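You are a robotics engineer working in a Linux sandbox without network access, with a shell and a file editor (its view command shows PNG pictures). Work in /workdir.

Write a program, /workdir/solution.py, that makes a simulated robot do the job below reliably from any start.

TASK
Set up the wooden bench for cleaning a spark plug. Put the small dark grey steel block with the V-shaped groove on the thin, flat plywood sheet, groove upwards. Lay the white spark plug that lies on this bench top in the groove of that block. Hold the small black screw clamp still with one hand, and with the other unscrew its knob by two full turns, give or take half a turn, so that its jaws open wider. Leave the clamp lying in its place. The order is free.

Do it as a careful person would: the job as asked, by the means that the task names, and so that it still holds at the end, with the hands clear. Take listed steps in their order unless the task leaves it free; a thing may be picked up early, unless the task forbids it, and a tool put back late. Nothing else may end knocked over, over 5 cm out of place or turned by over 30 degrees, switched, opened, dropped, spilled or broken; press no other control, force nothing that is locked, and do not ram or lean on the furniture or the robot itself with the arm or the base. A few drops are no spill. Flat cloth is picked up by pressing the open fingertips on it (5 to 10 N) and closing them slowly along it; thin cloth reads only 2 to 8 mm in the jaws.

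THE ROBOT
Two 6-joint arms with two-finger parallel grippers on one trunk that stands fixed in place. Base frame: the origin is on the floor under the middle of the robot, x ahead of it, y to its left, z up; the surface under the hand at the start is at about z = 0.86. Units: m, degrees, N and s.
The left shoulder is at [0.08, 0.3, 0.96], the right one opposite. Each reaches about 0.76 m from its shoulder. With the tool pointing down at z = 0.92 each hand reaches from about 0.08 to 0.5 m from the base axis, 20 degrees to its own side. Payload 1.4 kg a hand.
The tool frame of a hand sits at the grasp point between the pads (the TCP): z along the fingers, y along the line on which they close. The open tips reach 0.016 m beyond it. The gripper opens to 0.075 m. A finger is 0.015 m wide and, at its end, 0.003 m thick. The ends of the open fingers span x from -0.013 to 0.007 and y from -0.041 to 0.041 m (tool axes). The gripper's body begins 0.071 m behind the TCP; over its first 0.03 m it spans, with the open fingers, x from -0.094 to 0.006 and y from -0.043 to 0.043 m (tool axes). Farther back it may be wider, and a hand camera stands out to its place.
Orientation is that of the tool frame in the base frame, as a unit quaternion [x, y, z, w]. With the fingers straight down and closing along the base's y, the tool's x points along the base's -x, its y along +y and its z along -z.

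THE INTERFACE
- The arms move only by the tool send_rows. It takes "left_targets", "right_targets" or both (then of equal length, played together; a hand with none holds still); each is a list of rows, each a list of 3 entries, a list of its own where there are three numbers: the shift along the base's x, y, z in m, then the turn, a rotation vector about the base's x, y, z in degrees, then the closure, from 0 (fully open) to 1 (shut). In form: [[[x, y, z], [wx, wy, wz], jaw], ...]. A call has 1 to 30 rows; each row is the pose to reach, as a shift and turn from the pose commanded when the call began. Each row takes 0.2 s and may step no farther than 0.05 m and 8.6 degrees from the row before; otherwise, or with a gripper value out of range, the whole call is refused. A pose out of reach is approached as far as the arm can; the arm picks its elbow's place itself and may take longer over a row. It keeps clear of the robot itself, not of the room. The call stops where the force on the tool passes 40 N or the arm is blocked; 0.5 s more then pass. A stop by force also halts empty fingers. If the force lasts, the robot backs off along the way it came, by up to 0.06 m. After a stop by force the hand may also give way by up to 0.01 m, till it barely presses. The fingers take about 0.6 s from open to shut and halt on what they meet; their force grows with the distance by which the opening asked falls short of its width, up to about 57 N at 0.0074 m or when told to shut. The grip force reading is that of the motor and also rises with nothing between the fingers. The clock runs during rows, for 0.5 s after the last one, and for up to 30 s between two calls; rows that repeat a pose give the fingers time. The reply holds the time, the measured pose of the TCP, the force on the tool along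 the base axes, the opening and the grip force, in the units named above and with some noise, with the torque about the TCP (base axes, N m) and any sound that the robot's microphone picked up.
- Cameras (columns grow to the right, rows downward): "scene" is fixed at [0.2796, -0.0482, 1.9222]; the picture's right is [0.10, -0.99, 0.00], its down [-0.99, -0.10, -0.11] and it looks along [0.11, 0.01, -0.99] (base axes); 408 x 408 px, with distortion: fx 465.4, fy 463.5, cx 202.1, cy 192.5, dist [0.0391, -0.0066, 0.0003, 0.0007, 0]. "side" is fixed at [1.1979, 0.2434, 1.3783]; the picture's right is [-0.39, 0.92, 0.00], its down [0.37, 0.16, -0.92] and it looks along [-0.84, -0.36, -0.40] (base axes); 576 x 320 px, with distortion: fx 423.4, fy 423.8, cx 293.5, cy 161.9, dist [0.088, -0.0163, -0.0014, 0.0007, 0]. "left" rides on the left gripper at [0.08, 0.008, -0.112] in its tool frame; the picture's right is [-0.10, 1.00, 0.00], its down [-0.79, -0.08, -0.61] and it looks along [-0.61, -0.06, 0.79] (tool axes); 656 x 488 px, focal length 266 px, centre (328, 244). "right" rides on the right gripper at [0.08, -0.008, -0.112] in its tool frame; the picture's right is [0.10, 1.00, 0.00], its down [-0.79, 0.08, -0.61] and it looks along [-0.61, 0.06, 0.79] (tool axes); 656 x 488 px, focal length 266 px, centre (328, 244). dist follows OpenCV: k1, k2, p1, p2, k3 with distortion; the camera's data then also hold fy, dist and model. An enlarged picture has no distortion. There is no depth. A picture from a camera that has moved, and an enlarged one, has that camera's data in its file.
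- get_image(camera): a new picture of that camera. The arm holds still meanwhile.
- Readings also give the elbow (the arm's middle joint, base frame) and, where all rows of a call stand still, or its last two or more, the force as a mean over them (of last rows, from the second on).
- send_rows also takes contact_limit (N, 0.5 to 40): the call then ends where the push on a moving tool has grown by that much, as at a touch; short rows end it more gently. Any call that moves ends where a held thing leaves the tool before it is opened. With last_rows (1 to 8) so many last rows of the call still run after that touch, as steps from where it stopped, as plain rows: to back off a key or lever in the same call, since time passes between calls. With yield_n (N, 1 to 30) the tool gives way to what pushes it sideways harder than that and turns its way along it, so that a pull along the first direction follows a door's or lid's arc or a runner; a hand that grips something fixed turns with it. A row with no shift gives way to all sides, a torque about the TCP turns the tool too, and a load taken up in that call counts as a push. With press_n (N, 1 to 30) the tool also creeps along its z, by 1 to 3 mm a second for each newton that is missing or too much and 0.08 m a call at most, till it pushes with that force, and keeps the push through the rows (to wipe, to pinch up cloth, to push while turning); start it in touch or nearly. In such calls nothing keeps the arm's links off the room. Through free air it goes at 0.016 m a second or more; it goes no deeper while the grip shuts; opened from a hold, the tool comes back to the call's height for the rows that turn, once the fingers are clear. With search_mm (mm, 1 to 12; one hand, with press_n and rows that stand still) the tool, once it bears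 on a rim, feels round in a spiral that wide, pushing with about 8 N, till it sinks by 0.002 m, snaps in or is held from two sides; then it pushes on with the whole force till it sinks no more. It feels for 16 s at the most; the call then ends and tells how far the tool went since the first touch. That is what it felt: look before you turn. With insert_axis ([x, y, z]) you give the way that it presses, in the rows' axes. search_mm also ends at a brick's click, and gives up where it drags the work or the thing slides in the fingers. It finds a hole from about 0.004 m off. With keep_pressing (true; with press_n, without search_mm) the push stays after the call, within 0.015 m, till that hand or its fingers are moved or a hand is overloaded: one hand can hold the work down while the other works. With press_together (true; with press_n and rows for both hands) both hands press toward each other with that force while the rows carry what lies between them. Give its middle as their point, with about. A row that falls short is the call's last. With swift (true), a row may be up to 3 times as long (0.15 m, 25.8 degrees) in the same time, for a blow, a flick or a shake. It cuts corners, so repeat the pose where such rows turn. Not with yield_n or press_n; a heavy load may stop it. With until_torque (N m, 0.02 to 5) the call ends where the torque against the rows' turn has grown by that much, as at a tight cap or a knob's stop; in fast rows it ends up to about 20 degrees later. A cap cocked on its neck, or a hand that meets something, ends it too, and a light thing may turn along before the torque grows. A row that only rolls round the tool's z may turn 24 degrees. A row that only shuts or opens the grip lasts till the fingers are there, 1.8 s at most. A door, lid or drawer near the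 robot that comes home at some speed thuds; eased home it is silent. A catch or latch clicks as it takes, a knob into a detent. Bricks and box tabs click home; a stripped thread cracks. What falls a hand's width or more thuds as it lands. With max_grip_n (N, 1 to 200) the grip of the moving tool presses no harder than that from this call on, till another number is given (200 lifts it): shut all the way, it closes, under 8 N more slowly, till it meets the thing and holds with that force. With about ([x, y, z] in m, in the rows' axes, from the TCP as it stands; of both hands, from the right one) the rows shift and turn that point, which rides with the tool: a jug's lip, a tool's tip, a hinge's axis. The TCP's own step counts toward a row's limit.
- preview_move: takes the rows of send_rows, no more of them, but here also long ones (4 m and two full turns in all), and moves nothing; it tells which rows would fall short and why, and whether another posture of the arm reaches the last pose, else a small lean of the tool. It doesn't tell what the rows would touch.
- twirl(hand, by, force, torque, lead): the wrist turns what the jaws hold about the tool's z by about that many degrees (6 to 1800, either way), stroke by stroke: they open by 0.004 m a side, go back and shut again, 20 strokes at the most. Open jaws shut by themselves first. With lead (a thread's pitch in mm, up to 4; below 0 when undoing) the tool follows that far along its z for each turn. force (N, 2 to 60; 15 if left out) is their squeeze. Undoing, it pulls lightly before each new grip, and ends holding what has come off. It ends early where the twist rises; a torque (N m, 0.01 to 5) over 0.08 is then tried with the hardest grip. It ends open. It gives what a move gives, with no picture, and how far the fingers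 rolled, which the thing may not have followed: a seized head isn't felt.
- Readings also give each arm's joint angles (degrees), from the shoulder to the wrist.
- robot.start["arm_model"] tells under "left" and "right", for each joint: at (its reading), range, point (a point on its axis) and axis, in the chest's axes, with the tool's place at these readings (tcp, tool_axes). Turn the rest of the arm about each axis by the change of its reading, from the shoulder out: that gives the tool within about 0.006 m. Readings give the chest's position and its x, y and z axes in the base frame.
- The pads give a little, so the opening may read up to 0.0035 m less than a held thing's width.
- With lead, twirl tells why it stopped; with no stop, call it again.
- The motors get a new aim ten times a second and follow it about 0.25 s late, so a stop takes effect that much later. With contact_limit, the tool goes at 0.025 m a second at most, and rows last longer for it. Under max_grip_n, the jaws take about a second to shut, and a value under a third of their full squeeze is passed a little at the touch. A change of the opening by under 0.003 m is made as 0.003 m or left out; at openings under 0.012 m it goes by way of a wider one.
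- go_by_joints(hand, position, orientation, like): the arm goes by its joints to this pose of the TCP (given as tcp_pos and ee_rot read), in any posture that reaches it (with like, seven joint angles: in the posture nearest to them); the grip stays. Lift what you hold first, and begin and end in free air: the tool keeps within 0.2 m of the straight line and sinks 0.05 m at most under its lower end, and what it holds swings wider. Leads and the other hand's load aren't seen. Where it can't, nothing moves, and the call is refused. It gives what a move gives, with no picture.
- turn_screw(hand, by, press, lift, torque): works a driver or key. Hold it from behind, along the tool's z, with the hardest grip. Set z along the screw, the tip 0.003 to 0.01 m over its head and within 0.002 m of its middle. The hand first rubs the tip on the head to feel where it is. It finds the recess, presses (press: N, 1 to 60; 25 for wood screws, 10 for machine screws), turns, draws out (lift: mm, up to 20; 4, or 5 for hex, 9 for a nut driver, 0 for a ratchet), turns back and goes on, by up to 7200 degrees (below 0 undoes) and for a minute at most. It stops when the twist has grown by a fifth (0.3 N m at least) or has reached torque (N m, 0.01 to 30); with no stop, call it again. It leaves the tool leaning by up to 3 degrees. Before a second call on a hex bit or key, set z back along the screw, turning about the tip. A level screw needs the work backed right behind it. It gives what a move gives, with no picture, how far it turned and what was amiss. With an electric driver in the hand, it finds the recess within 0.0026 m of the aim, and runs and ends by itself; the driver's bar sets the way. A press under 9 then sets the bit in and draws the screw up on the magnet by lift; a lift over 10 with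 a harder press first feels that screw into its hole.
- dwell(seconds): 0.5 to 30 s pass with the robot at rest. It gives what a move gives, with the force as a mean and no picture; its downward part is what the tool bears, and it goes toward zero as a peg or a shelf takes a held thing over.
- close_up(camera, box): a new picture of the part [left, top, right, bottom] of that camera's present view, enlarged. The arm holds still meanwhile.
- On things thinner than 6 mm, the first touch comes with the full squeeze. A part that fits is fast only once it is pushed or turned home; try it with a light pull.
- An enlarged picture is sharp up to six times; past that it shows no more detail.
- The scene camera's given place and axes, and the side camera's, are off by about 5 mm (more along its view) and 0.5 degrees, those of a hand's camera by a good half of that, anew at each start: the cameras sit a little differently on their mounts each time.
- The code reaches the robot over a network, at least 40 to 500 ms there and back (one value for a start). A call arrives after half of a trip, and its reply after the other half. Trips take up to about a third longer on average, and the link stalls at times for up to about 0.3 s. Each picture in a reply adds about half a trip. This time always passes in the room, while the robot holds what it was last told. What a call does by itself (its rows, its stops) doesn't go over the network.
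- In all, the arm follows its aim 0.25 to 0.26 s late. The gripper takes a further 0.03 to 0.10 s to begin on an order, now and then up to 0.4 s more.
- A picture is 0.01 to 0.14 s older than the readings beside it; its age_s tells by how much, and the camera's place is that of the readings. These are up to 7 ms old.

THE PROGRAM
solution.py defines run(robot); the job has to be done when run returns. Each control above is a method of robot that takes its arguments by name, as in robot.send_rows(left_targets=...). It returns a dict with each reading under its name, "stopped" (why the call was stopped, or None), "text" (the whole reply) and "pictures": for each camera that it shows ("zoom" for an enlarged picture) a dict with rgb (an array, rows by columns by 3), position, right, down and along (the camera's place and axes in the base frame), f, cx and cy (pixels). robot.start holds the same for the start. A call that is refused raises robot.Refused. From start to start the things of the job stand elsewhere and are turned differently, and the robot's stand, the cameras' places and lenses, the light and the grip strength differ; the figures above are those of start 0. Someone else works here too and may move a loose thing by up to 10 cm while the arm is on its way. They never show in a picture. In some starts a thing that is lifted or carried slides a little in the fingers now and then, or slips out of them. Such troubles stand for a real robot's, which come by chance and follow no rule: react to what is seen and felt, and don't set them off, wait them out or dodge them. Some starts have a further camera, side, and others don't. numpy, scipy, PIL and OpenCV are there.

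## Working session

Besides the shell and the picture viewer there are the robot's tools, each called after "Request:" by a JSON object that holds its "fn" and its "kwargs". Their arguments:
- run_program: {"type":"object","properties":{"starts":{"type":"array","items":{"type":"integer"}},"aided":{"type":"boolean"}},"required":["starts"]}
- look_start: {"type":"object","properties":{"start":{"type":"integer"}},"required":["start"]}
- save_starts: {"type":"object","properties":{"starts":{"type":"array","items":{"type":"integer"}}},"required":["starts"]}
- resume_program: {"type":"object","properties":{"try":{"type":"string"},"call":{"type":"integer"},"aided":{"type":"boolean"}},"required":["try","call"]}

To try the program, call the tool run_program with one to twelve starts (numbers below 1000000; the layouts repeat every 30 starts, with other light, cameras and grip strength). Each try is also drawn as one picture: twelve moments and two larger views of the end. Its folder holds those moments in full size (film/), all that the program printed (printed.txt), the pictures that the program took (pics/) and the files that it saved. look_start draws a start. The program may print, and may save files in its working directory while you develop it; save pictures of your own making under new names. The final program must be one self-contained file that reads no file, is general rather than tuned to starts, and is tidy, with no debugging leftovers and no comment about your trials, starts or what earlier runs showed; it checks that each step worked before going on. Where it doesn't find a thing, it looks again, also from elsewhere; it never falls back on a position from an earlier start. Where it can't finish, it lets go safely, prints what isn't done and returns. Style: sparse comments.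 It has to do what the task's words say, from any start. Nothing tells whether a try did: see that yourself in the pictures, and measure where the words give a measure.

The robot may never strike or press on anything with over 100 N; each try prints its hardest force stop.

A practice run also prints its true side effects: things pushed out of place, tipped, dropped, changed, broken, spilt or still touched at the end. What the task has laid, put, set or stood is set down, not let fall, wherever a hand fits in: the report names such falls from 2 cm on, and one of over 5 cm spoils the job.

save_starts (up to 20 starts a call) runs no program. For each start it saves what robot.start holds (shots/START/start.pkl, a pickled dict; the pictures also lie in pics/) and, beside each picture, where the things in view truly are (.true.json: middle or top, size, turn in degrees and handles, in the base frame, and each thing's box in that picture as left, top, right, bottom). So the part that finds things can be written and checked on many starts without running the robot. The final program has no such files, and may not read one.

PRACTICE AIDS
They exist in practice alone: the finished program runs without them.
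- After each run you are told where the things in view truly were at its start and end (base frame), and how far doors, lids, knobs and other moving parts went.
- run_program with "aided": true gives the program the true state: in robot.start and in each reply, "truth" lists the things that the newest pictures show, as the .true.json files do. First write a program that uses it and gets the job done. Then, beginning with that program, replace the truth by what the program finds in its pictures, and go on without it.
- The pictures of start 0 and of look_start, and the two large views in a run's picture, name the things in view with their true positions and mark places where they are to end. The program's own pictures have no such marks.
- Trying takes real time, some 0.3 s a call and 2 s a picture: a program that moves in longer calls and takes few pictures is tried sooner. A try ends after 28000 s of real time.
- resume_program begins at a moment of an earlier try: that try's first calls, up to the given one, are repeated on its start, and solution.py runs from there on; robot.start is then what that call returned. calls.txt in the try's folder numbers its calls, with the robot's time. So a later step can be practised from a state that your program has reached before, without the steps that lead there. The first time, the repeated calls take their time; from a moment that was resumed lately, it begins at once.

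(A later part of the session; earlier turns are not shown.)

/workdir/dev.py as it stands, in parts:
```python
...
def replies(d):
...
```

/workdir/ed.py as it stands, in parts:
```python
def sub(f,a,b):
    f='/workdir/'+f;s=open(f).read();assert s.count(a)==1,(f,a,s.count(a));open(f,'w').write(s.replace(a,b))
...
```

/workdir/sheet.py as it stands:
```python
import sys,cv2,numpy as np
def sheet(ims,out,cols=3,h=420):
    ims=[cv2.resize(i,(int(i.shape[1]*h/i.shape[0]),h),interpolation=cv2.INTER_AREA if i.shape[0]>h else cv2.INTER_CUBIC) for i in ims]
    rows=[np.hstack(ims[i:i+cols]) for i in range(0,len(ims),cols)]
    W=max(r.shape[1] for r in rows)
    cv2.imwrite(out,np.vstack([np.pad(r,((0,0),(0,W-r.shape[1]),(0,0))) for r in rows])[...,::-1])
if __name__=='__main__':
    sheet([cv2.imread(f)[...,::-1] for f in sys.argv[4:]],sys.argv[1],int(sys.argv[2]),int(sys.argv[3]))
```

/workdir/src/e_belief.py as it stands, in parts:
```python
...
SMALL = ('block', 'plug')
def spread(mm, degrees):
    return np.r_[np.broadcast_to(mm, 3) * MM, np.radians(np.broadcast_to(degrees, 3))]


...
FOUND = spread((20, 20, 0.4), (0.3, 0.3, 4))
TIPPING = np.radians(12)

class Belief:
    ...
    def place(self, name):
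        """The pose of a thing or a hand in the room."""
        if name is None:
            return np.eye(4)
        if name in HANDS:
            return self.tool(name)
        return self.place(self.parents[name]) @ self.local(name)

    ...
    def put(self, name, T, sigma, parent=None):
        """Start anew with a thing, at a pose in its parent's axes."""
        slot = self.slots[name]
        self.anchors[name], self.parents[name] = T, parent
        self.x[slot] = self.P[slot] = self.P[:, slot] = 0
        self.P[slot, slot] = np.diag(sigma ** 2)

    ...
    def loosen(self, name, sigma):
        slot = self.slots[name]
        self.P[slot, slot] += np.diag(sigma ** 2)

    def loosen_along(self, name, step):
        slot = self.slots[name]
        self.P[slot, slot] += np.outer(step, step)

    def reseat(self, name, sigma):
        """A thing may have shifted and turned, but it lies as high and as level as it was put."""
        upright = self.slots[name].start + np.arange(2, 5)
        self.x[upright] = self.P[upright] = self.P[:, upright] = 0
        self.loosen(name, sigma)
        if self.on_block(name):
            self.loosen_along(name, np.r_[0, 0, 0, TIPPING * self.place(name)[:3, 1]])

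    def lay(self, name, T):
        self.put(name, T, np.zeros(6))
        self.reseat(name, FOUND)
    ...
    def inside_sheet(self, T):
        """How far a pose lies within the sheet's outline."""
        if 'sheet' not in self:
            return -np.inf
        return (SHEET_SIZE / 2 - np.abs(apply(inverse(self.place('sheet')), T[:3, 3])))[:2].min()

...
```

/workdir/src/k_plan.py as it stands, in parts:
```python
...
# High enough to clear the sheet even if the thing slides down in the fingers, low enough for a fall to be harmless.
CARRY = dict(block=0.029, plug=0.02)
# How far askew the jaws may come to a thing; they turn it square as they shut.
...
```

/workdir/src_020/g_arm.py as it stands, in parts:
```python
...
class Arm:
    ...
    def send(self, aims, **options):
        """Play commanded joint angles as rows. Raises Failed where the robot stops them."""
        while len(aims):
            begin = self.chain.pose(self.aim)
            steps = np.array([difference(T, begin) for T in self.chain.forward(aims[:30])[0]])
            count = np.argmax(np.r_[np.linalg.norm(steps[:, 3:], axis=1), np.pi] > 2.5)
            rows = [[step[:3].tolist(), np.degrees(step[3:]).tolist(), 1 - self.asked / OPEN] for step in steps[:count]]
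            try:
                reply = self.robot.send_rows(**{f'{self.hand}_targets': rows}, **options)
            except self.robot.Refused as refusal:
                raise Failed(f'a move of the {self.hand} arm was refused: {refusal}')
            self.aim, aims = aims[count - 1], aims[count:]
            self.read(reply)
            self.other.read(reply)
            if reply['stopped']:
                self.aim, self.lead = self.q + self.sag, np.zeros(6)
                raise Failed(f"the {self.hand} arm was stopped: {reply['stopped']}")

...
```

View /workdir/runs/023_start72/film.png

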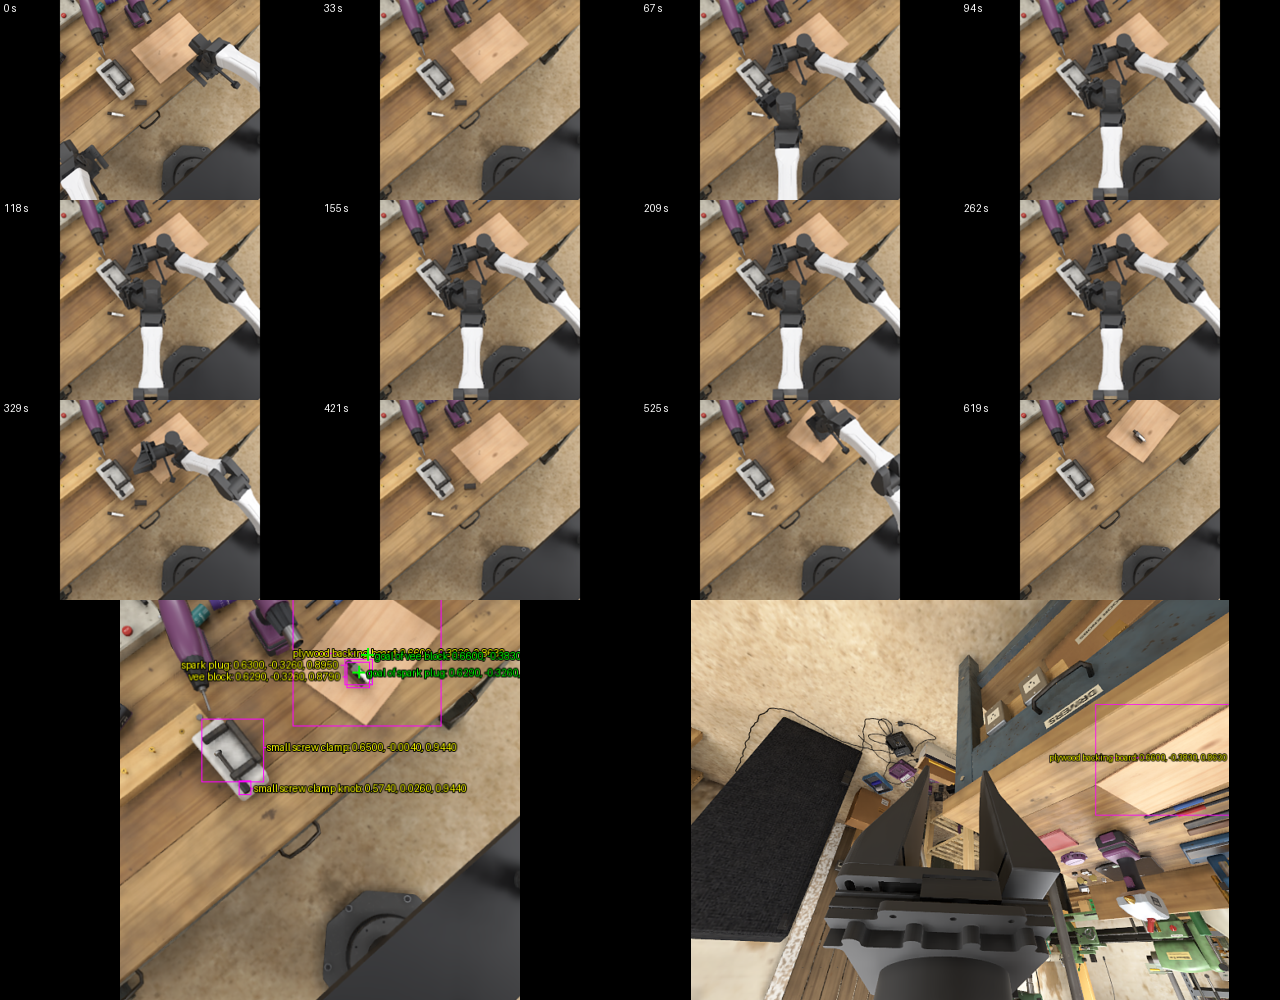

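```bash
cd /workdir; grep -B4 "FAILED the block is not" runs/023_start60/log.txt | cut -c1-170 | head -12; grep "PLAN" runs/023_start60/log.txt | awk 'NR%2==0' | cut -c1-190; echo; grep -B7 -A3 STOPPED runs/023_start67/log.txt | cut -c1-190; n=$(grep -B1 "FAILED the block is not" runs/023_start60/log.txt | grep -o "fit#[0-9]*" | cut -c5- | xargs -n1 printf "runs/023_start60/fit%03d.jpg "); python sheet.py v/a.png 4 340 $n
```

```text
[247 t608] settle right 3 calls, before [2.64 3.96 3.48] left [2.66 3.9  3.84] [ 0.18  0.   -0.12] sag [-0.35  1.15 -1.15  1.15 -1.15 -0.93]
[248 t610] jaws right 0 (30,) -> 20.0 grip 28.0 F [-3.8, -4.5, 4.0] tool (420.6,155.9,875.4 h-128.7 t135.1)
[252 t620] fit#55 right:plug score 0.49 [0.49] [0.65] step [-0.1 -0.8 -0.7] [-0.9  0.1 -0.1] at (457.7,-281.1,901.9 h176.7 t0.3) 0.2s
[253 t620] fit#56 right:block score 0.29 [0.31] [0.69] step [-3.5  2.6  0.1] [-0.1  0.1 -0.3] at (451.1,-282.5,868.8 h-3.8 t0.5) 0.1s
[253 t620] FAILED the block is not where it was
--
[281 t682] settle right 3 calls, before [5.38 5.18 3.85] left [4.93 5.3  3.93] [ 0.52 -0.72 -0.11] sag [-0.33  1.15 -1.15  1.15 -1.15 -0.75]
[282 t684] jaws right 0 (30,) -> 20.0 grip 28.5 F [-5.1, -4.6, 3.9] tool (427.2,160.9,875.4 h-128.8 t135.0)
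[286 t695] fit#64 right:plug score 0.52 [0.52] [0.65] step [-0.1 -0.4 -0. ] [-0.6  0.1 -0.4] at (458.7,-305.7,901.9 h177.5 t0.3) 0.2s
[287 t695] fit#65 right:block score 0.27 [0.29] [0.65] step [-3.5  3.2 -0.9] [-0.   0.  -0.3] at (450.6,-306.8,869.4 h-3.1 t0.3) 0.1s
[287 t695] FAILED the block is not where it was
--
[155 t400] PLAN block right cost 5.8 w0.05 pick (492.7,-8.5,882.0 h97.5 t149.9) drop (444.3,-282.2,888.1 h85.7 t150.0) goal (444.7,-276.9,866.0 h-4.3 t0.0) final True askew 0
[177 t460] PLAN block right cost 4.1 w0.05 pick (481.5,-17.8,883.1 h95.4 t165.0) drop (424.0,-248.7,889.2 h105.9 t164.9) goal (423.2,-246.1,866.0 h15.9 t0.1) final True askew 0
[202 t525] PLAN block right cost 4.2 w0.022 pick (465.4,-32.1,882.1 h-172.0 t150.0) drop (441.4,-277.2,888.1 h175.9 t150.1) goal (446.6,-277.5,866.0 h-4.1 t0.1) final True askew 0
[239 t594] PLAN plug right cost 2.0 w0.018 pick (422.2,158.8,879.0 h-128.6 t135.0) drop (453.3,-279.3,904.3 h176.3 t135.1) goal (460.7,-279.8,894.4 h176.1 t0.2) final True askew 0
[273 t669] PLAN plug right cost 2.6 w0.018 pick (427.4,164.7,879.1 h-128.5 t135.0) drop (453.4,-303.7,904.4 h176.7 t135.0) goal (460.8,-304.1,894.5 h176.8 t0.1) final True askew 0
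[307 t744] PLAN plug right cost 3.1 w0.018 pick (430.9,173.8,880.3 h-114.0 t133.1) drop (453.0,-327.5,905.9 h177.4 t134.9) goal (460.4,-327.9,894.5 h177.3 t14.9) final True askew 0
[341 t822] PLAN plug right cost 3.2 w0.018 pick (441.7,179.1,879.1 h-128.6 t135.0) drop (453.6,-339.8,904.4 h177.1 t135.1) goal (461.0,-340.3,894.4 h177.0 t0.2) final True askew 0
[373 t895] PLAN block right cost 2.8 w0.022 pick (451.5,-360.5,889.1 h174.4 t165.0) drop (466.2,-257.2,889.1 h176.2 t165.1) goal (468.8,-257.4,866.0 h-3.8 t0.2) final True askew 0
[403 t959] PLAN plug right cost 3.7 w0.018 pick (446.9,187.6,880.3 h-114.6 t133.1) drop (468.7,-256.7,905.9 h177.2 t135.0) goal (476.2,-257.0,894.5 h177.1 t14.9) final True askew 0

[44 t120] jaws left 25 () -> 25.3 grip 0.0 F [-0.5, -0.2, 0.4] tool (463.4,77.5,952.7 h-146.8 t116.7)
[47 t128] settle left 2 calls, before [-0.64 -0.33 -1.33] left [ 0.28  0.8  -1.48] [-0.27  0.16  0.17] sag [ 0.03  0.2  -0.16  0.54 -0.05 -0.18]
[48 t130] jaws left 0 (12,) -> 16.0 grip 12.1 F [0.9, -0.8, 1.5] tool (460.1,71.8,952.3 h146.7 t117.7)
[50 t137] jaws left 25 () -> 24.9 grip 0.0 F [-0.2, 0.3, 0.0] tool (462.1,76.8,952.6 h-147.8 t117.3)
[53 t145] settle left 2 calls, before [ 1.59 -0.27 -0.55] left [ 0.79 -1.38 -0.11] [-0.4  -0.26 -0.38] sag [-0.06  0.32 -0.1   0.07 -0.01  0.06]
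[54 t146] jaws left 0 (12,) -> 16.1 grip 13.0 F [-1.7, -0.2, 2.7] tool (460.1,73.1,951.7 h147.0 t117.8)
[56 t152] jaws left 25 () -> 25.1 grip 0.0 F [0.2, 0.3, -0.2] tool (461.8,76.8,952.7 h-147.5 t117.3)
[57 t154] STOPPED stopped in row 7 (right hand): the force on the tool passed its limit at 40 N (the readings are from after the stop); the commanded pose is now the measured one
[57 t154] FAILED the left arm was stopped: stopped in row 7 (right hand): the force on the tool passed its limit at 40 N (the readings are from after the stop); the commanded pose is now the
[60 t165] jaws right 38 () -> 37.9 grip 0.1 F [0.5, 0.0, -0.4] tool (523.4,6.7,943.4 h-20.7 t89.8)
[64 t182] fit#13 scene:clamp score 0.76 [0.76] [0.98] step [-7.3 -0.2  1.2] [0.  3.  2.3] at (549.5,43.0,943.5 h-4.3 t0.1) 0.9s
```

View /workdir/v/a.png

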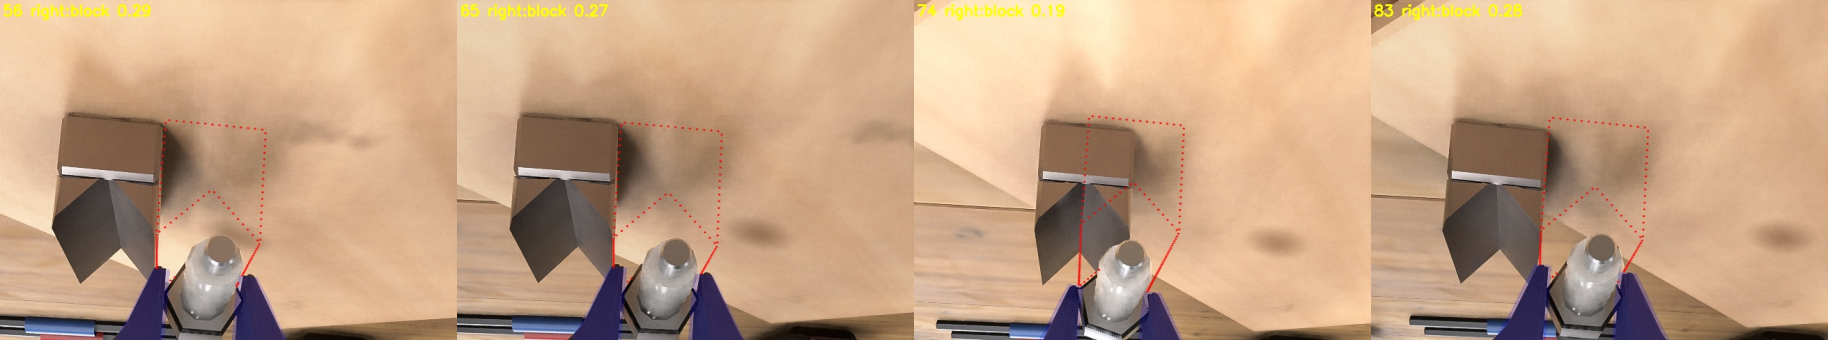

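```bash
cd /workdir; cat > t30.py <<'EOF'
import json,sys,numpy as np
from scipy.spatial.transform import Rotation as R
np.set_printoptions(suppress=True,precision=1,linewidth=200)
run,hand=sys.argv[1:3];a,b=map(int,sys.argv[3:5])
L=[json.loads(l) for l in open(f'runs/{run}/replies.txt')]
p=np.array(L[0][2][hand+'_tcp_pos']);r=R.from_quat(L[0][2][hand+'_ee_rot'])
for n,(name,kw,rep) in enumerate(L):
    if name!='send_rows': continue
    m=np.array(rep[hand+'_tcp_pos']);mr=R.from_quat(rep[hand+'_ee_rot'])
    if hand+'_targets' in kw:
        row=kw[hand+'_targets'][-1];p=p+row[0];r=R.from_rotvec(np.radians(row[1]))*r
    if rep['stopped']:
        p,r=m,mr
        if a<=n<=b: print(n,'STOP',rep['text'][:700] if len(sys.argv)>5 else '', list(rep) if len(sys.argv)>5 else '')
    if a<=n<=b and (hand+'_targets' in kw or len(sys.argv)>6): print(n,len(kw.get(hand+'_targets',[])),'at',m*1000,'cmd-meas',(p-m)*1000,np.degrees((r*mr.inv()).as_rotvec()),'F',rep[hand+'_wrist_force'],rep[hand+'_width'])
EOF
python t30.py 023_start60 right 150 200 x; python t30.py 023_start60 right 230 255
```

```text
154 28 at [450.1 -38.4 946.1] cmd-meas [-0.   1.7 -4.6] [-0.1  0.2  0.4] F [1.0, -1.3, 1.3] 0.0377
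156 28 at [492.4 -24.2 945.8] cmd-meas [ 2.1 -0.7 -2.2] [ 0.3  0.6 -0.5] F [-4.5, -0.8, -1.1] 0.0679
158 9 at [493.  -20.1 909. ] cmd-meas [-1.5  1.6 -7. ] [-0.5  0.6 -0.1] F [-0.2, -1.5, 1.1] 0.0679
160 8 at [488.9  -7.  881.4] cmd-meas [-1.7  1.5 -7.2] [-0.7  0.7  0.3] F [-0.5, -1.2, 1.6] 0.0679
161 2 at [488.5  -6.3 878.3] cmd-meas [-1.3  0.8 -4.1] [-0.4  0.3  0.1] F [-1.3, -1.4, 0.4] 0.0499
162 9 at [486.5  -9.2 896.8] cmd-meas [ 2.8  3.4 16.6] [ 1.  -1.9  0.2] F [0.1, 0.1, -3.9] 0.0499
163 STOP t: 422.5
left_tcp_pos: [0.2463, 0.5662, 1.0557]
left_ee_rot: [-0.456, 0.881, 0.06, 0.114]
left_wrist_force: [0.3, 0.0, 0.0]
left_wrist_torque: [0.0, 0.01, 0.02]
left_width: 0.0248
left_gripper_force: 0.1
left_joint angles: [-55.0, 10.1, 0.0, 75.4, 79.7, 90.0, -0.3]
left_elbow: [0.0981, 0.3539, 1.2199]
right_tcp_pos: [0.4779, -0.0611, 0.9127]
right_ee_rot: [0.611, 0.751, 0.185, -0.168]
right_wrist_force: [-5.3, -0.6, -1.9]
right_wrist_torque: [0.01, -0.05, -0.02]
right_width: 0.0028
right_gripper_force: 0.0
right_joint angles: [15.7, 40.7, 0.0, 74.5, 58.1, 61.8, 95.5]
right_elbow: [0.2449, -0.2479, 1.1598]
right joints allow a turn about the tool's z of: [20.0, -220.0]
chest position: [0.0, - ['stopped', 'text', 't', 'left_tcp_pos', 'left_ee_rot', 'left_wrist_force', 'left_wrist_torque', 'left_width', 'left_gripper_force', 'left_joint angles', 'left_elbow', 'right_tcp_pos', 'right_ee_rot', 'right_wrist_force', 'right_wrist_torque', 'right_width', 'right_gripper_force', 'right_joint angles', 'right_elbow', "right joints allow a turn about the tool's z of", 'chest position', 'chest axes', 'stopped in row 5 (right hand)', 'pictures']
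163 22 at [477.9 -61.1 912.7] cmd-meas [0. 0. 0.] [0. 0. 0.] F [-5.3, -0.6, -1.9] 0.0028
164 2 at [478.6 -60.4 912.9] cmd-meas [-0.7 -0.7 -0.2] [-0.   0.2 -0.3] F [0.0, 0.0, 0.0] 0.0679
165 9 at [480.3 -80.9 949. ] cmd-meas [ 0.3 -1.   4.4] [ 0.4 -0.4 -0.3] F [-2.6, 0.9, -2.1] 0.0679
166 27 at [ 246.7 -566.1 1054.4] cmd-meas [-3.  -0.7  2. ] [-0.5  0.2 -0.5] F [2.2, -2.4, 2.0] 0.0679
172 27 at [454.  -58.9 966.1] cmd-meas [-1.   2.  -4.5] [-0.   0.4  0.6] F [-0.5, -0.9, 0.8] 0.0679
174 27 at [ 246.7 -566.4 1052.8] cmd-meas [-3.  -0.6  2.6] [-0.4 -0.1 -1. ] F [1.9, 0.4, -0.4] 0.0679
176 28 at [463.6 -49.7 945.9] cmd-meas [-2.   2.8 -6.7] [-0.2  0.2  0.4] F [0.7, 0.1, 1.7] 0.0679
178 30 at [477.8 -24.7 943.2] cmd-meas [-1.5  1.5 -4.6] [-0.1  1.  -0.4] F [-3.5, -1.4, -0.7] 0.0679
180 10 at [476.9 -22.7 905.8] cmd-meas [-0.2  1.2  3.6] [ 0.1 -0.9 -0.2] F [5.8, 1.1, 1.1] 0.0679
182 8 at [479.3 -16.3 884.6] cmd-meas [-1.8  0.  -7.2] [-0.4  0.6 -0.4] F [0.2, 0.3, 1.7] 0.0679
183 5 at [478.8 -17.3 880.4] cmd-meas [-1.8 -0.3 -7.3] [-0.5  0.9 -0.5] F [-1.0, 0.2, 1.0] 0.0679
184 5 at [478.3 -17.2 880. ] cmd-meas [-1.   0.3 -4.5] [-0.4  0.8 -0.6] F [-4.8, -2.0, -0.4] 0.0679
185 5 at [478.4 -17.1 880.9] cmd-meas [-0.5  0.4 -2.2] [-0.2  0.3 -0.3] F [-3.6, -1.6, -0.6] 0.0679
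186 2 at [478.8 -16.9 882.5] cmd-meas [-0.9  0.2 -3.8] [-0.1  0.4 -0.2] F [3.4, 0.9, 1.8] 0.0499
187 9 at [475.1 -20.4 900.4] cmd-meas [ 3.5  2.3 14.3] [ 0.9 -1.5 -0.3] F [-1.1, 0.2, -3.7] 0.0499
188 STOP t: 488.0
left_tcp_pos: [0.2463, 0.5663, 1.0557]
left_ee_rot: [-0.456, 0.881, 0.06, 0.114]
left_wrist_force: [0.5, 0.1, 0.4]
left_wrist_torque: [0.0, 0.0, -0.03]
left_width: 0.0248
left_gripper_force: 0.0
left_joint angles: [-55.0, 10.1, 0.0, 75.3, 79.7, 90.0, -0.3]
left_elbow: [0.0981, 0.3539, 1.2199]
right_tcp_pos: [0.4646, -0.0731, 0.9163]
right_ee_rot: [0.612, 0.782, 0.089, -0.075]
right_wrist_force: [-7.5, -2.3, -1.9]
right_wrist_torque: [0.02, -0.07, -0.04]
right_width: 0.0196
right_gripper_force: 0.2
right_joint angles: [19.4, 38.8, 0.0, 70.4, 66.8, 77.3, 95.9]
right_elbow: [0.2351, -0.238, 1.166]
right joints allow a turn about the tool's z of: [20.0, -220.0]
chest position: [0.0, -0. ['stopped', 'text', 't', 'left_tcp_pos', 'left_ee_rot', 'left_wrist_force', 'left_wrist_torque', 'left_width', 'left_gripper_force', 'left_joint angles', 'left_elbow', 'right_tcp_pos', 'right_ee_rot', 'right_wrist_force', 'right_wrist_torque', 'right_width', 'right_gripper_force', 'right_joint angles', 'right_elbow', "right joints allow a turn about the tool's z of", 'chest position', 'chest axes', 'stopped in row 5 (right hand)', 'pictures']
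188 20 at [464.6 -73.1 916.3] cmd-meas [0. 0. 0.] [0. 0. 0.] F [-7.5, -2.3, -1.9] 0.0196
189 2 at [464.9 -73.5 916.5] cmd-meas [-0.3  0.4 -0.2] [0. 0. 0.] F [-4.0, -0.8, -0.8] 0.0681
190 9 at [465.7 -85.9 952.5] cmd-meas [0.1 0.8 8. ] [ 0.6 -0.9  0.1] F [-0.1, 0.9, -2.3] 0.0681
191 26 at [ 247.4 -567.7 1056.2] cmd-meas [-4.1  0.8  1.3] [-0.4  0.1  0.1] F [3.4, -2.8, 2.7] 0.0681
197 27 at [419.6 -48.  964.5] cmd-meas [-1.3  2.4 -4.1] [-0.4  0.2 -0. ] F [0.1, -0.6, 1.5] 0.0681
199 27 at [ 246.2 -568.4 1047.7] cmd-meas [-1.6  2.   6. ] [-0.2 -0.6 -0.1] F [0.9, 0.2, -1.6] 0.0681
230 2 at [ 457.6 -284.1  886. ] cmd-meas [-3.1 -0.6 -9.1] [-0.3  1.  -0. ] F [-0.7, 0.2, 4.9] 0.0398
231 10 at [ 436.5 -284.9  915.4] cmd-meas [-0.5  2.4  4.8] [-0.1 -0.7 -0.1] F [1.1, -0.7, -1.3] 0.0398
232 20 at [ 247.  -565.7 1051. ] cmd-meas [-0.6 -0.6 -0.2] [ 0.2  0.  -0.1] F [-0.6, 0.9, -1.8] 0.0398
236 19 at [ 413.9 -274.6  953. ] cmd-meas [0.5 1.5 1.4] [-0.1 -0.8 -0.1] F [3.4, -0.5, 1.4] 0.0398
238 21 at [377.7 130.  947. ] cmd-meas [-0.2  5.3 -1.4] [-0.1 -0.4  0.2] F [-2.6, -6.3, -0.4] 0.0398
240 10 at [406.8 139.  932.1] cmd-meas [1.5 0.1 4.8] [ 0.7 -0.6  0.1] F [1.9, 3.0, 0.3] 0.0359
242 8 at [416.8 147.3 901.7] cmd-meas [ 2.3 -0.4 -6.9] [-0.3 -0.1  0.2] F [-1.2, -0.5, 0.8] 0.0359
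244 7 at [425.  156.7 886.3] cmd-meas [  1.6   0.9 -15. ] [-0.8  0.2  0.2] F [-5.2, -7.4, 3.3] 0.0359
245 5 at [424.9 156.8 886. ] cmd-meas [  0.1  -0.8 -20.9] [-1.5  0.9  0.1] F [-6.6, -6.0, 3.7] 0.0359
246 5 at [425.  156.8 885.9] cmd-meas [ -0.2  -0.7 -20.8] [-1.4  1.  -0.1] F [-5.7, -5.6, 4.4] 0.0359
247 5 at [425.  156.8 885.9] cmd-meas [ -0.4  -0.6 -20.8] [-1.3  1.1 -0.3] F [-5.9, -6.8, 5.0] 0.0359
248 2 at [426.  157.9 886. ] cmd-meas [ -1.4  -1.7 -20.9] [-1.4  1.1 -0. ] F [-3.8, -4.5, 4.0] 0.02
249 8 at [424.8 154.  888.2] cmd-meas [ 0.7 -0.7  9.2] [ 0.5 -0.7 -0.1] F [4.7, 7.0, -1.5] 0.02
250 30 at [ 451.3 -287.3  911.6] cmd-meas [ 4.2 -2.6  2.7] [-0.5 -0.7 -0.5] F [-4.0, 1.7, 0.9] 0.02
251 3 at [ 451.3 -287.4  911.6] cmd-meas [ 4.2 -2.5  2.7] [-0.5 -0.7 -0.5] F [-3.1, 1.3, -0.9] 0.02
254 30 at [422.4 152.6 898.6] cmd-meas [-1.1  4.8 -1.6] [-0.1 -0.2  0.8] F [-3.8, -4.9, -2.5] 0.02
255 2 at [422.3 152.6 898.7] cmd-meas [-1.   4.8 -1.7] [-0.1 -0.2  0.8] F [-2.6, -4.2, -0.5] 0.02
```

```bash
cd /workdir; python - <<'EOF'
import json,numpy as np
np.set_printoptions(suppress=True,precision=1,linewidth=200)
L=[json.loads(l) for l in open('runs/023_start67/replies.txt')]
for n,(name,kw,r) in enumerate(L):
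    if name=='send_rows' and 22<n<62: print(n,'R' if 'right_targets' in kw else 'L',np.array(r['right_tcp_pos'])*1000,r['right_wrist_force'],r['right_wrist_torque'],r['right_width'],r['right_joint angles'] if n in(27,56,57,58) else '','| L',r['left_wrist_force'])
print(L[57][2]['stopped'])
import glob
for d in sorted(glob.glob('runs/02[03]*')):
    L=[json.loads(l) for l in open(d+'/replies.txt')];out=[]
    for h in('left','right'):
        F=[(np.linalg.norm(r[h+'_wrist_force']),n,r[h+'_joint angles']) for n,(name,kw,r) in enumerate(L) if name=='send_rows']
        f,n,q=max(F);out.append(f'{h[0]} {f:.0f}@{n}'+(f' {q}' if f>17 else ''))
    print(d[5:],*out)
EOF
```

```text
23 R [521.9   1.  947.3] [-0.9, -0.2, 0.1] [0.06, -0.06, -0.08] 0.0178  | L [1.5, 2.1, 1.9]
25 L [521.9   1.  947.3] [0.2, -0.4, -0.5] [0.02, -0.12, -0.05] 0.0178  | L [2.7, -1.3, -0.4]
27 L [521.9   1.  947.3] [0.1, 0.0, 0.4] [0.06, -0.08, -0.05] 0.0178 [23.5, 41.1, 0.0, 121.4, -74.2, 42.8, -86.5] | L [-0.5, -0.5, 2.5]
29 L [521.9   1.  947.3] [0.0, -0.6, -0.3] [0.02, -0.07, -0.03] 0.0178  | L [-3.4, 1.8, -0.7]
30 L [521.9   1.  947.3] [-0.8, -0.6, 0.0] [0.05, -0.12, -0.04] 0.0178  | L [0.7, -2.0, -2.3]
31 L [521.9   1.  947.3] [-0.6, -0.5, 0.8] [0.02, -0.06, -0.07] 0.0178  | L [2.1, -1.6, 0.0]
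32 L [521.9   1.  947.3] [-0.6, 0.0, -0.7] [0.1, -0.11, -0.05] 0.0178  | L [0.5, -1.1, 0.6]
33 L [521.9   1.1 947.3] [-0.9, 0.0, -0.5] [0.07, -0.13, -0.05] 0.0178  | L [-2.7, 3.3, 0.5]
34 L [521.9   1.1 947.3] [-0.7, 0.4, 0.0] [0.08, -0.1, -0.01] 0.0178  | L [-2.7, 3.0, 0.4]
35 L [521.9   1.1 947.3] [-0.6, -0.4, 0.1] [0.03, -0.08, -0.02] 0.0178  | L [-0.5, 1.5, 1.9]
36 L [521.9   1.1 947.3] [-1.6, -0.1, 0.6] [-0.08, -0.02, -0.07] 0.0178  | L [-1.0, 0.9, 1.3]
37 L [521.5   1.3 947.3] [0.0, -0.8, -0.3] [-0.03, 0.03, -0.11] 0.0178  | L [6.3, -4.8, -2.2]
38 L [521.6   1.2 947.2] [-0.6, 0.2, -0.4] [-0.03, -0.07, -0.08] 0.0178  | L [0.2, 0.0, -0.8]
39 L [521.6   1.3 947.2] [-0.4, -0.5, -0.2] [-0.05, -0.06, -0.02] 0.0178  | L [-2.5, 3.1, -1.1]
40 L [521.6   1.3 947.2] [-0.6, 1.0, 0.0] [-0.04, -0.05, 0.0] 0.0178  | L [2.5, -2.7, 0.6]
41 L [521.6   1.3 947.2] [-0.3, 0.7, 1.0] [-0.03, -0.05, -0.03] 0.0178  | L [2.4, -2.0, 1.1]
42 L [521.5   1.3 947.3] [-1.1, -0.4, -0.2] [-0.07, -0.08, -0.08] 0.0178  | L [1.6, -0.7, -0.7]
43 L [521.4   1.4 947.3] [-1.5, -1.0, -0.2] [-0.04, 0.01, -0.11] 0.0178  | L [5.1, -2.8, -1.3]
44 L [521.4   1.3 947.2] [0.0, -0.6, 0.0] [-0.05, 0.0, -0.05] 0.0178  | L [-0.5, -0.2, 0.4]
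45 L [521.4   1.3 947.2] [0.3, -0.5, -0.4] [-0.03, -0.05, -0.04] 0.0178  | L [-2.1, 4.1, 1.2]
46 L [521.4   1.3 947.2] [-0.4, -1.1, -0.4] [-0.04, -0.07, -0.02] 0.0178  | L [-1.9, 3.4, -0.6]
47 L [521.4   1.3 947.2] [0.7, -0.3, 0.4] [-0.05, -0.06, -0.02] 0.0178  | L [0.8, -0.1, 2.6]
48 L [521.2   1.6 947.4] [-0.4, -0.5, -0.6] [-0.11, -0.02, 0.0] 0.0178  | L [0.9, -0.8, 1.5]
49 L [521.2   1.6 947.5] [-1.5, 0.1, 0.6] [-0.05, 0.01, -0.04] 0.0178  | L [4.7, -3.4, -0.2]
50 L [521.2   1.6 947.4] [-1.2, 0.2, -0.2] [-0.06, 0.0, -0.03] 0.0178  | L [-0.2, 0.3, 0.0]
51 L [521.2   1.6 947.4] [-0.4, -0.9, -0.2] [-0.03, -0.04, -0.02] 0.0178  | L [-2.6, 2.2, 1.0]
52 L [521.2   1.6 947.4] [0.1, 0.3, 1.0] [-0.03, -0.03, -0.01] 0.0178  | L [-3.8, 2.8, 2.1]
53 L [521.3   1.6 947.4] [0.0, 0.2, -0.1] [-0.04, -0.05, -0.01] 0.0178  | L [-4.9, 3.3, 1.9]
54 L [521.3   1.6 947.4] [0.0, -0.4, -0.8] [-0.14, -0.1, 0.05] 0.0178  | L [-1.7, -0.2, 2.7]
55 L [521.6   1.5 947.6] [-0.1, 1.2, -0.8] [0.0, -0.04, -0.09] 0.0178  | L [2.8, -3.0, 0.0]
56 L [521.6   1.5 947.6] [-0.7, -0.8, -0.9] [-0.03, -0.08, -0.06] 0.0178 [23.5, 41.0, 0.0, 121.4, -74.1, 42.7, -86.5] | L [0.2, 0.3, -0.2]
57 L [523.4  -0.7 947.3] [0.9, -0.9, 0.0] [-0.02, -0.04, -0.05] 0.0178 [23.3, 41.1, 0.0, 121.4, -74.1, 42.9, -86.5] | L [1.9, -2.7, 0.5]
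58 L [523.3  -0.6 947.2] [-0.1, 0.4, 0.9] [-0.08, 0.12, -0.02] 0.0179 [23.3, 41.1, 0.0, 121.4, -74.1, 42.9, -86.5] | L [3.1, -2.1, 0.5]
59 L [523.3  -0.6 947.2] [-0.3, -0.3, 1.1] [-0.07, 0.13, -0.05] 0.0179  | L [-1.1, -3.5, -3.0]
60 R [523.3  -0.6 947.2] [0.5, 0.0, -0.4] [-0.01, 0.04, -0.03] 0.0379  | L [-0.7, -2.5, -2.4]
61 R [509.9 -37.7 940. ] [2.0, 2.3, -3.2] [-0.03, 0.07, -0.02] 0.0379  | L [-0.5, -3.2, -2.0]
stopped in row 7 (right hand): the force on the tool passed its limit at 40 N (the readings are from after the stop); the commanded pose is now the measured one
020_start51 l 9@188 r 13@248
020_start52 l 8@170 r 6@138
020_start53 l 8@60 r 8@201
020_start57 l 12@216 r 8@158
020_start58 l 9@57 r 7@189
020_start59 l 8@31 r 8@202
020_start60 l 7@101 r 6@123
020_start61 l 8@95 r 11@169
020_start62 l 11@204 r 7@14
020_start63 l 11@337 r 16@13
020_start64 l 8@188 r 11@13
020_start65 l 8@96 r 14@195
023_start51 l 9@194 r 7@20
023_start57 l 14@171 r 8@159
023_start60 l 9@10 r 12@281
023_start63 l 15@206 r 7@20
023_start66 l 10@50 r 8@198
023_start67 l 8@37 r 9@201
023_start68 l 11@186 r 8@14
023_start69 l 15@187 r 7@139
023_start70 l 9@214 r 7@174
023_start71 l 9@244 r 8@21
023_start72 l 8@81 r 9@212
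023_start73 l 7@91 r 7@185
```

```bash
cd /workdir; ls runs/023_start67/film; python - <<'EOF'
import json,numpy as np
np.set_printoptions(suppress=True,precision=1,linewidth=200)
L=[json.loads(l) for l in open('runs/023_start67/replies.txt')]
for n in (39,45,51,56,57):
    name,kw,r=L[n];print(n,len(kw['left_targets']),r['t'],np.array(r['left_tcp_pos'])*1000,r['left_joint angles'],r['left_wrist_torque'],r['left_width'],np.array(kw['left_targets'][-1][0])*1000,np.array(kw['left_targets'][-1][1]))
print(L[57][2]['text'][-420:])
EOF
grep "fit#1[0-4] \|fit#[6-9] " runs/023_start67/log.txt | cut -c1-180; python sheet.py v/a.png 3 420 runs/023_start67/fit011.jpg runs/023_start67/fit012.jpg runs/023_start67/film/0[4]*
```

```text
00_0s.png
01_26s.png
02_67s.png
03_94s.png
04_120s.png
05_152s.png
06_236s.png
07_296s.png
08_376s.png
09_472s.png
10_657s.png
11_752s.png
39 17 108.2 [466.8  74.7 949.8] [43.5, 19.2, 0.0, 106.8, 7.6, 137.3, 10.3] [-0.1, -0.06, 0.02] 0.0251 [-0.1 -7.6 -5.4] [45.4  0.3 -0.8]
45 17 124.5 [465.6  76.5 949.3] [43.3, 18.5, 0.0, 107.9, 6.7, 136.6, 9.9] [-0.12, -0.03, 0.0] 0.0253 [ 0.5 -7.3 -5.3] [45.4  0.2 -0.9]
51 17 140.8 [463.   76.5 948.6] [43.6, 18.7, 0.0, 107.4, 8.2, 137.0, 9.8] [-0.06, 0.04, -0.06] 0.0249 [ 0.  -7.2 -4.5] [45.5  0.1 -1.3]
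56 2 152.4 [465.4  77.8 947.2] [31.7, 6.8, 0.0, 126.3, -13.2, 106.9, 35.2] [-0.04, -0.03, -0.02] 0.0251 [0. 0. 0.] [0. 0. 0.]
57 17 154.5 [465.6  78.3 946.4] [35.6, 9.4, 0.0, 120.2, -5.0, 116.2, 26.9] [0.08, -0.01, 0.0] 0.0251 [-0.  -7.4 -5.1] [45.5  0.2 -1.1]
1, 42.9, -86.5]
right_elbow: [0.2382, -0.224, 1.1592]
left joints allow a turn about the tool's z of: [150.0, -90.0]
chest position: [0.0001, -0.0002, 0.9598]
chest axes: [[1.0, 0.0, 0.0], [0.0, 1.0, 0.0], [0.0, 0.0, 1.0]]
stops so far: 1, the hardest at 40 N
stopped in row 7 (right hand): the force on the tool passed its limit at 40 N (the readings are from after the stop); the commanded pose is now the measured one
[11 t26] fit#6 left:clamp+screw+stand score 0.61 [0.66 0.51 0.69] [0.96 1.   0.69] step [-2.1 -0.2  8.8] [ 1.2  1.5 -0.9] at (549.0,48.7,940.3 h1.4 t1.2) 1.7s
[14 t42] fit#7 right:clamp+screw+stand score 0.69 [0.79 0.6  0.69] [0.96 1.   0.67] step [-2.5  5.7  0.2] [-1.4 -1.1  2.8] at (548.8,49.7,949.7 h-1.7 t3.0) 1.5s
[16 t50] fit#8 right:clamp+screw+stand score 0.62 [0.58 0.57 0.69] [0.87 0.26 0.66] step [ 0.9 -0.9  1.4] [-0.2 -0.3 -0.1] at (546.9,50.2,943.1 h0.1 t0.4) 1.3s
[18 t55] fit#9 right:clamp+screw+stand score 0.60 [0.6  0.35 0.71] [1.   0.28 0.63] step [0.1 0.3 0. ] [-0.1 -0.1  0.2] at (546.6,48.8,943.7 h-0.0 t0.3) 0.8s
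[24 t67] fit#10 right:clamp+screw+stand score 0.64 [0.68 0.66 0.67] [0.65 0.1  0.6 ] step [-0.4 -0.1 -0.5] [-0.3 -0.  -0.1] at (547.1,48.2,944.3 h0.2 t0.1) 0.9s
[26 t75] fit#11 left:clamp+screw+stand score 0.64 [0.57 0.61 0.77] [0.64 0.89 0.54] step [ 2.1 -1.9  0.3] [ 0.2 -0.7 -0.5] at (547.4,50.8,942.2 h-0.6 t0.4) 0.9s
[28 t80] fit#12 left:clamp+screw+stand score 0.62 [0.65 0.68 0.53] [0.59 0.77 0.65] step [ 2.3 -1.4 -0.6] [-0.   0.   0.1] at (547.1,52.0,942.5 h-0.5 t0.1) 0.7s
[64 t182] fit#13 scene:clamp score 0.76 [0.76] [0.98] step [-7.3 -0.2  1.2] [0.  3.  2.3] at (549.5,43.0,943.5 h-4.3 t0.1) 0.9s
[65 t182] fit#14 scene:stand score 0.61 [0.61] [0.87] step [ 2.3 -0.   0.1] [0.  0.2 0.2] at (547.5,65.1,860.0 h-0.6 t0.0) 0.5s
```

View /workdir/v/a.png

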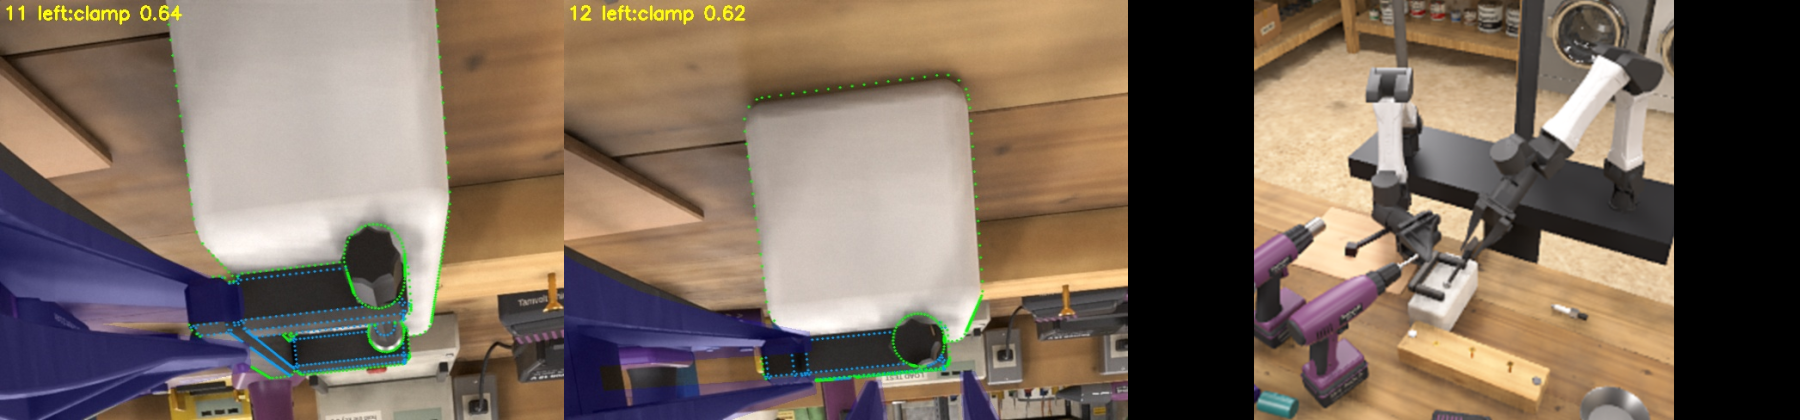

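```bash
cd /workdir; cat > /tmp/e2.py <<'EOF'
import sys; sys.path.insert(0,'/workdir')
from ed import *
sub('src/g_arm.py', '''                self.aim, self.lead = self.q + self.sag, np.zeros(6)
''', '''                for arm in (self, self.other):
                    arm.aim, arm.lead = arm.q, np.zeros(6)
''')
sub('src/k_plan.py', 'CARRY = dict(block=0.029, plug=0.02)', 'CARRY = dict(block=0.038, plug=0.026)')
sub('src/e_belief.py', '''            self.loosen_along(name, np.r_[0, 0, 0, TIPPING * self.place(name)[:3, 1]])
''', '''            self.loosen_along(name, np.r_[0, 0, 0, TIPPING * self.place(name)[:3, 1]])
        elif name in SMALL and abs(self.inside_sheet(self.place(name))) < 0.025:
            self.loosen(name, ASTRIDE)
''')
sub('src/e_belief.py', '''TIPPING = ''', '''ASTRIDE = spread((0, 0, 3), (6, 6, 0))
TIPPING = ''')
sub('src/e_belief.py', '''but it lies as high and as level as it was put."""''', '''but only in the groove or on the sheet's edge can it tip."""''')
EOF
python /tmp/e2.py && ./build.sh && cat t12.py | head -40; timeout 500 python t12.py 2>&1 | cut -c1-200 | tail -32
```

```text
exec(open('dev.py').read())
class Fake:
    def __init__(s,B,h): s.hand=h;s.width=.02;s.B=B;s.q=PARK;s.other=None
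class FB:
    def __init__(s,B): s.belief=B;s.eyes=None
    def room(s,arm,without=()): return Room(s.belief,arm.hand,without,(PARK,OPEN))
for s in map(int,sys.argv[1:]) if len(sys.argv)>1 else range(30):
    st,P,B=true_belief(s);out=f'{s}:';t0=time.time()
    try:
        for C in (BlockCarrier,PlugCarrier):
            name=C.name
            for k in range(3):
                c=C(FB(B));pl=c.planner
                g=block_goals(B) if name=='block' else (B.place('block')@BEDS,0,('block',))
                m,fin=pl.plan(HANDS,*g);G=pl.grasps.poses[m.grasp]
                arm=Fake(B,m.hand);arm.width=pl.grasps.widths[m.grasp];arm.q=B.solve(m.hand,shift(z=CARRY[name])@B.place(name)@G,margin=0)[0][0]
                c.meant=inverse(G);B.put(name,inverse(G),HELD,m.hand)
                q=c.way(arm,m.goal,C.base if fin else None);T=B.bodies(m.hand,q)[0]@inverse(G)
                bot=np.array([apply(t,SHAPES[name].corners)[:,2].min() for t in T])-.86
                gap=FB(B).room(arm,('block',) if fin else ()).clearance(q,arm.width,True).min()
                out+=f" | {name[0]}{m.hand[0]} h{bot.min()*1000:.0f}..{np.median(bot)*1000:.0f}..{bot.max()*1000:.0f} tilt{max(tilt(t) for t in T):.0f} x{(T[:,0,3].min()-P['stand'][0,3])*1000:.0f} gap{gap*1000:.0f}"
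                B.put(name,shift(*m.goal[:3,3])@spin('z',heading(m.goal)),LYING)
                if fin:break
    except Failed as e: out+=' FAILED '+str(e)
    print(out,f'{time.time()-t0:.0f}s',flush=True)
0: | br h38..38..38 tilt1 x-55 gap12 | pr h26..26..45 tilt0 x-136 gap30 3s
1: | br h38..38..38 tilt0 x-181 gap26 | pr h26..26..44 tilt15 x-132 gap30 4s
2: | br h38..38..38 tilt0 x-134 gap29 | pl h26..26..45 tilt0 x-130 gap27 2s
3: | bl h38..38..38 tilt0 x-128 gap26 | pl h26..26..45 tilt0 x-147 gap36 2s
4: | bl h38..38..38 tilt0 x-158 gap41 | pl h26..26..45 tilt0 x-149 gap29 3s
5: | br h38..38..38 tilt0 x-117 gap16 | pl h26..26..26 tilt0 x-152 gap42 | pr h26..28..45 tilt0 x-133 gap66 4s
6: | br h38..38..38 tilt0 x-175 gap75 | pl h26..26..26 tilt15 x-117 gap46 | pr h26..26..44 tilt30 x-135 gap31 3s
7: | br h38..38..38 tilt0 x-176 gap48 | pl h26..26..45 tilt0 x-143 gap24 4s
8: | br h38..38..38 tilt0 x-68 gap40 | pl h26..26..45 tilt0 x-165 gap49 2s
9: | bl h38..38..38 tilt0 x-155 gap60 | pl h26..26..45 tilt0 x-154 gap39 4s
10: | br h38..38..38 tilt0 x-164 gap48 | pl h26..26..26 tilt0 x-161 gap27 | pr h26..26..45 tilt0 x-161 gap39 6s
11: | br h38..38..38 tilt0 x-135 gap29 | pl h26..26..45 tilt0 x-124 gap30 2s
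12: | br h38..38..38 tilt0 x-139 gap31 | pr h26..26..45 tilt0 x-144 gap31 2s
13: | br h38..38..38 tilt0 x-140 gap52 | pr h26..26..45 tilt0 x-152 gap47 3s
14: | br h38..38..38 tilt0 x-170 gap33 | pr h26..26..45 tilt0 x-136 gap42 2s
15: | br h38..38..38 tilt0 x-129 gap22 | pr h26..26..44 tilt15 x-145 gap34 2s
16: | br h38..38..38 tilt0 x-133 gap22 | pl h26..26..26 tilt0 x-162 gap30 | pr h26..26..45 tilt0 x-122 gap56 4s
17: | br h38..38..38 tilt0 x-181 gap54 | pl h26..26..45 tilt0 x-160 gap15 3s
18: | br h38..38..38 tilt0 x-165 gap44 | pl h26..26..45 tilt0 x-151 gap39 3s
19: | br h38..38..38 tilt0 x-175 gap55 | pl h26..26..45 tilt0 x-140 gap23 2s
20: | br h38..38..38 tilt0 x-172 gap53 | pr h26..26..45 tilt0 x-161 gap49 3s
21: | br h38..38..38 tilt0 x-145 gap31 | pl h26..27..45 tilt0 x-150 gap31 4s
22: | br h38..38..38 tilt0 x-133 gap25 | pl h26..26..45 tilt0 x-160 gap49 3s
23: | br h38..38..38 tilt0 x-83 gap56 | pr h26..26..45 tilt0 x-156 gap36 3s
24: | br h38..38..38 tilt0 x-183 gap60 | pl h26..26..45 tilt0 x-144 gap27 3s
25: | br h38..38..38 tilt0 x-173 gap60 | pl h26..26..44 tilt15 x-150 gap46 3s
26: | br h38..38..38 tilt0 x-131 gap42 | pl h26..26..44 tilt15 x-185 gap35 3s
27: | br h38..38..38 tilt0 x-179 gap66 | pl h26..26..45 tilt0 x-163 gap49 3s
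28: | br h38..38..38 tilt0 x-179 gap48 | pr h26..26..45 tilt0 x-137 gap36 3s
29: | br h38..38..38 tilt0 x-145 gap34 | pr h26..26..45 tilt0 x-140 gap35 2s
```

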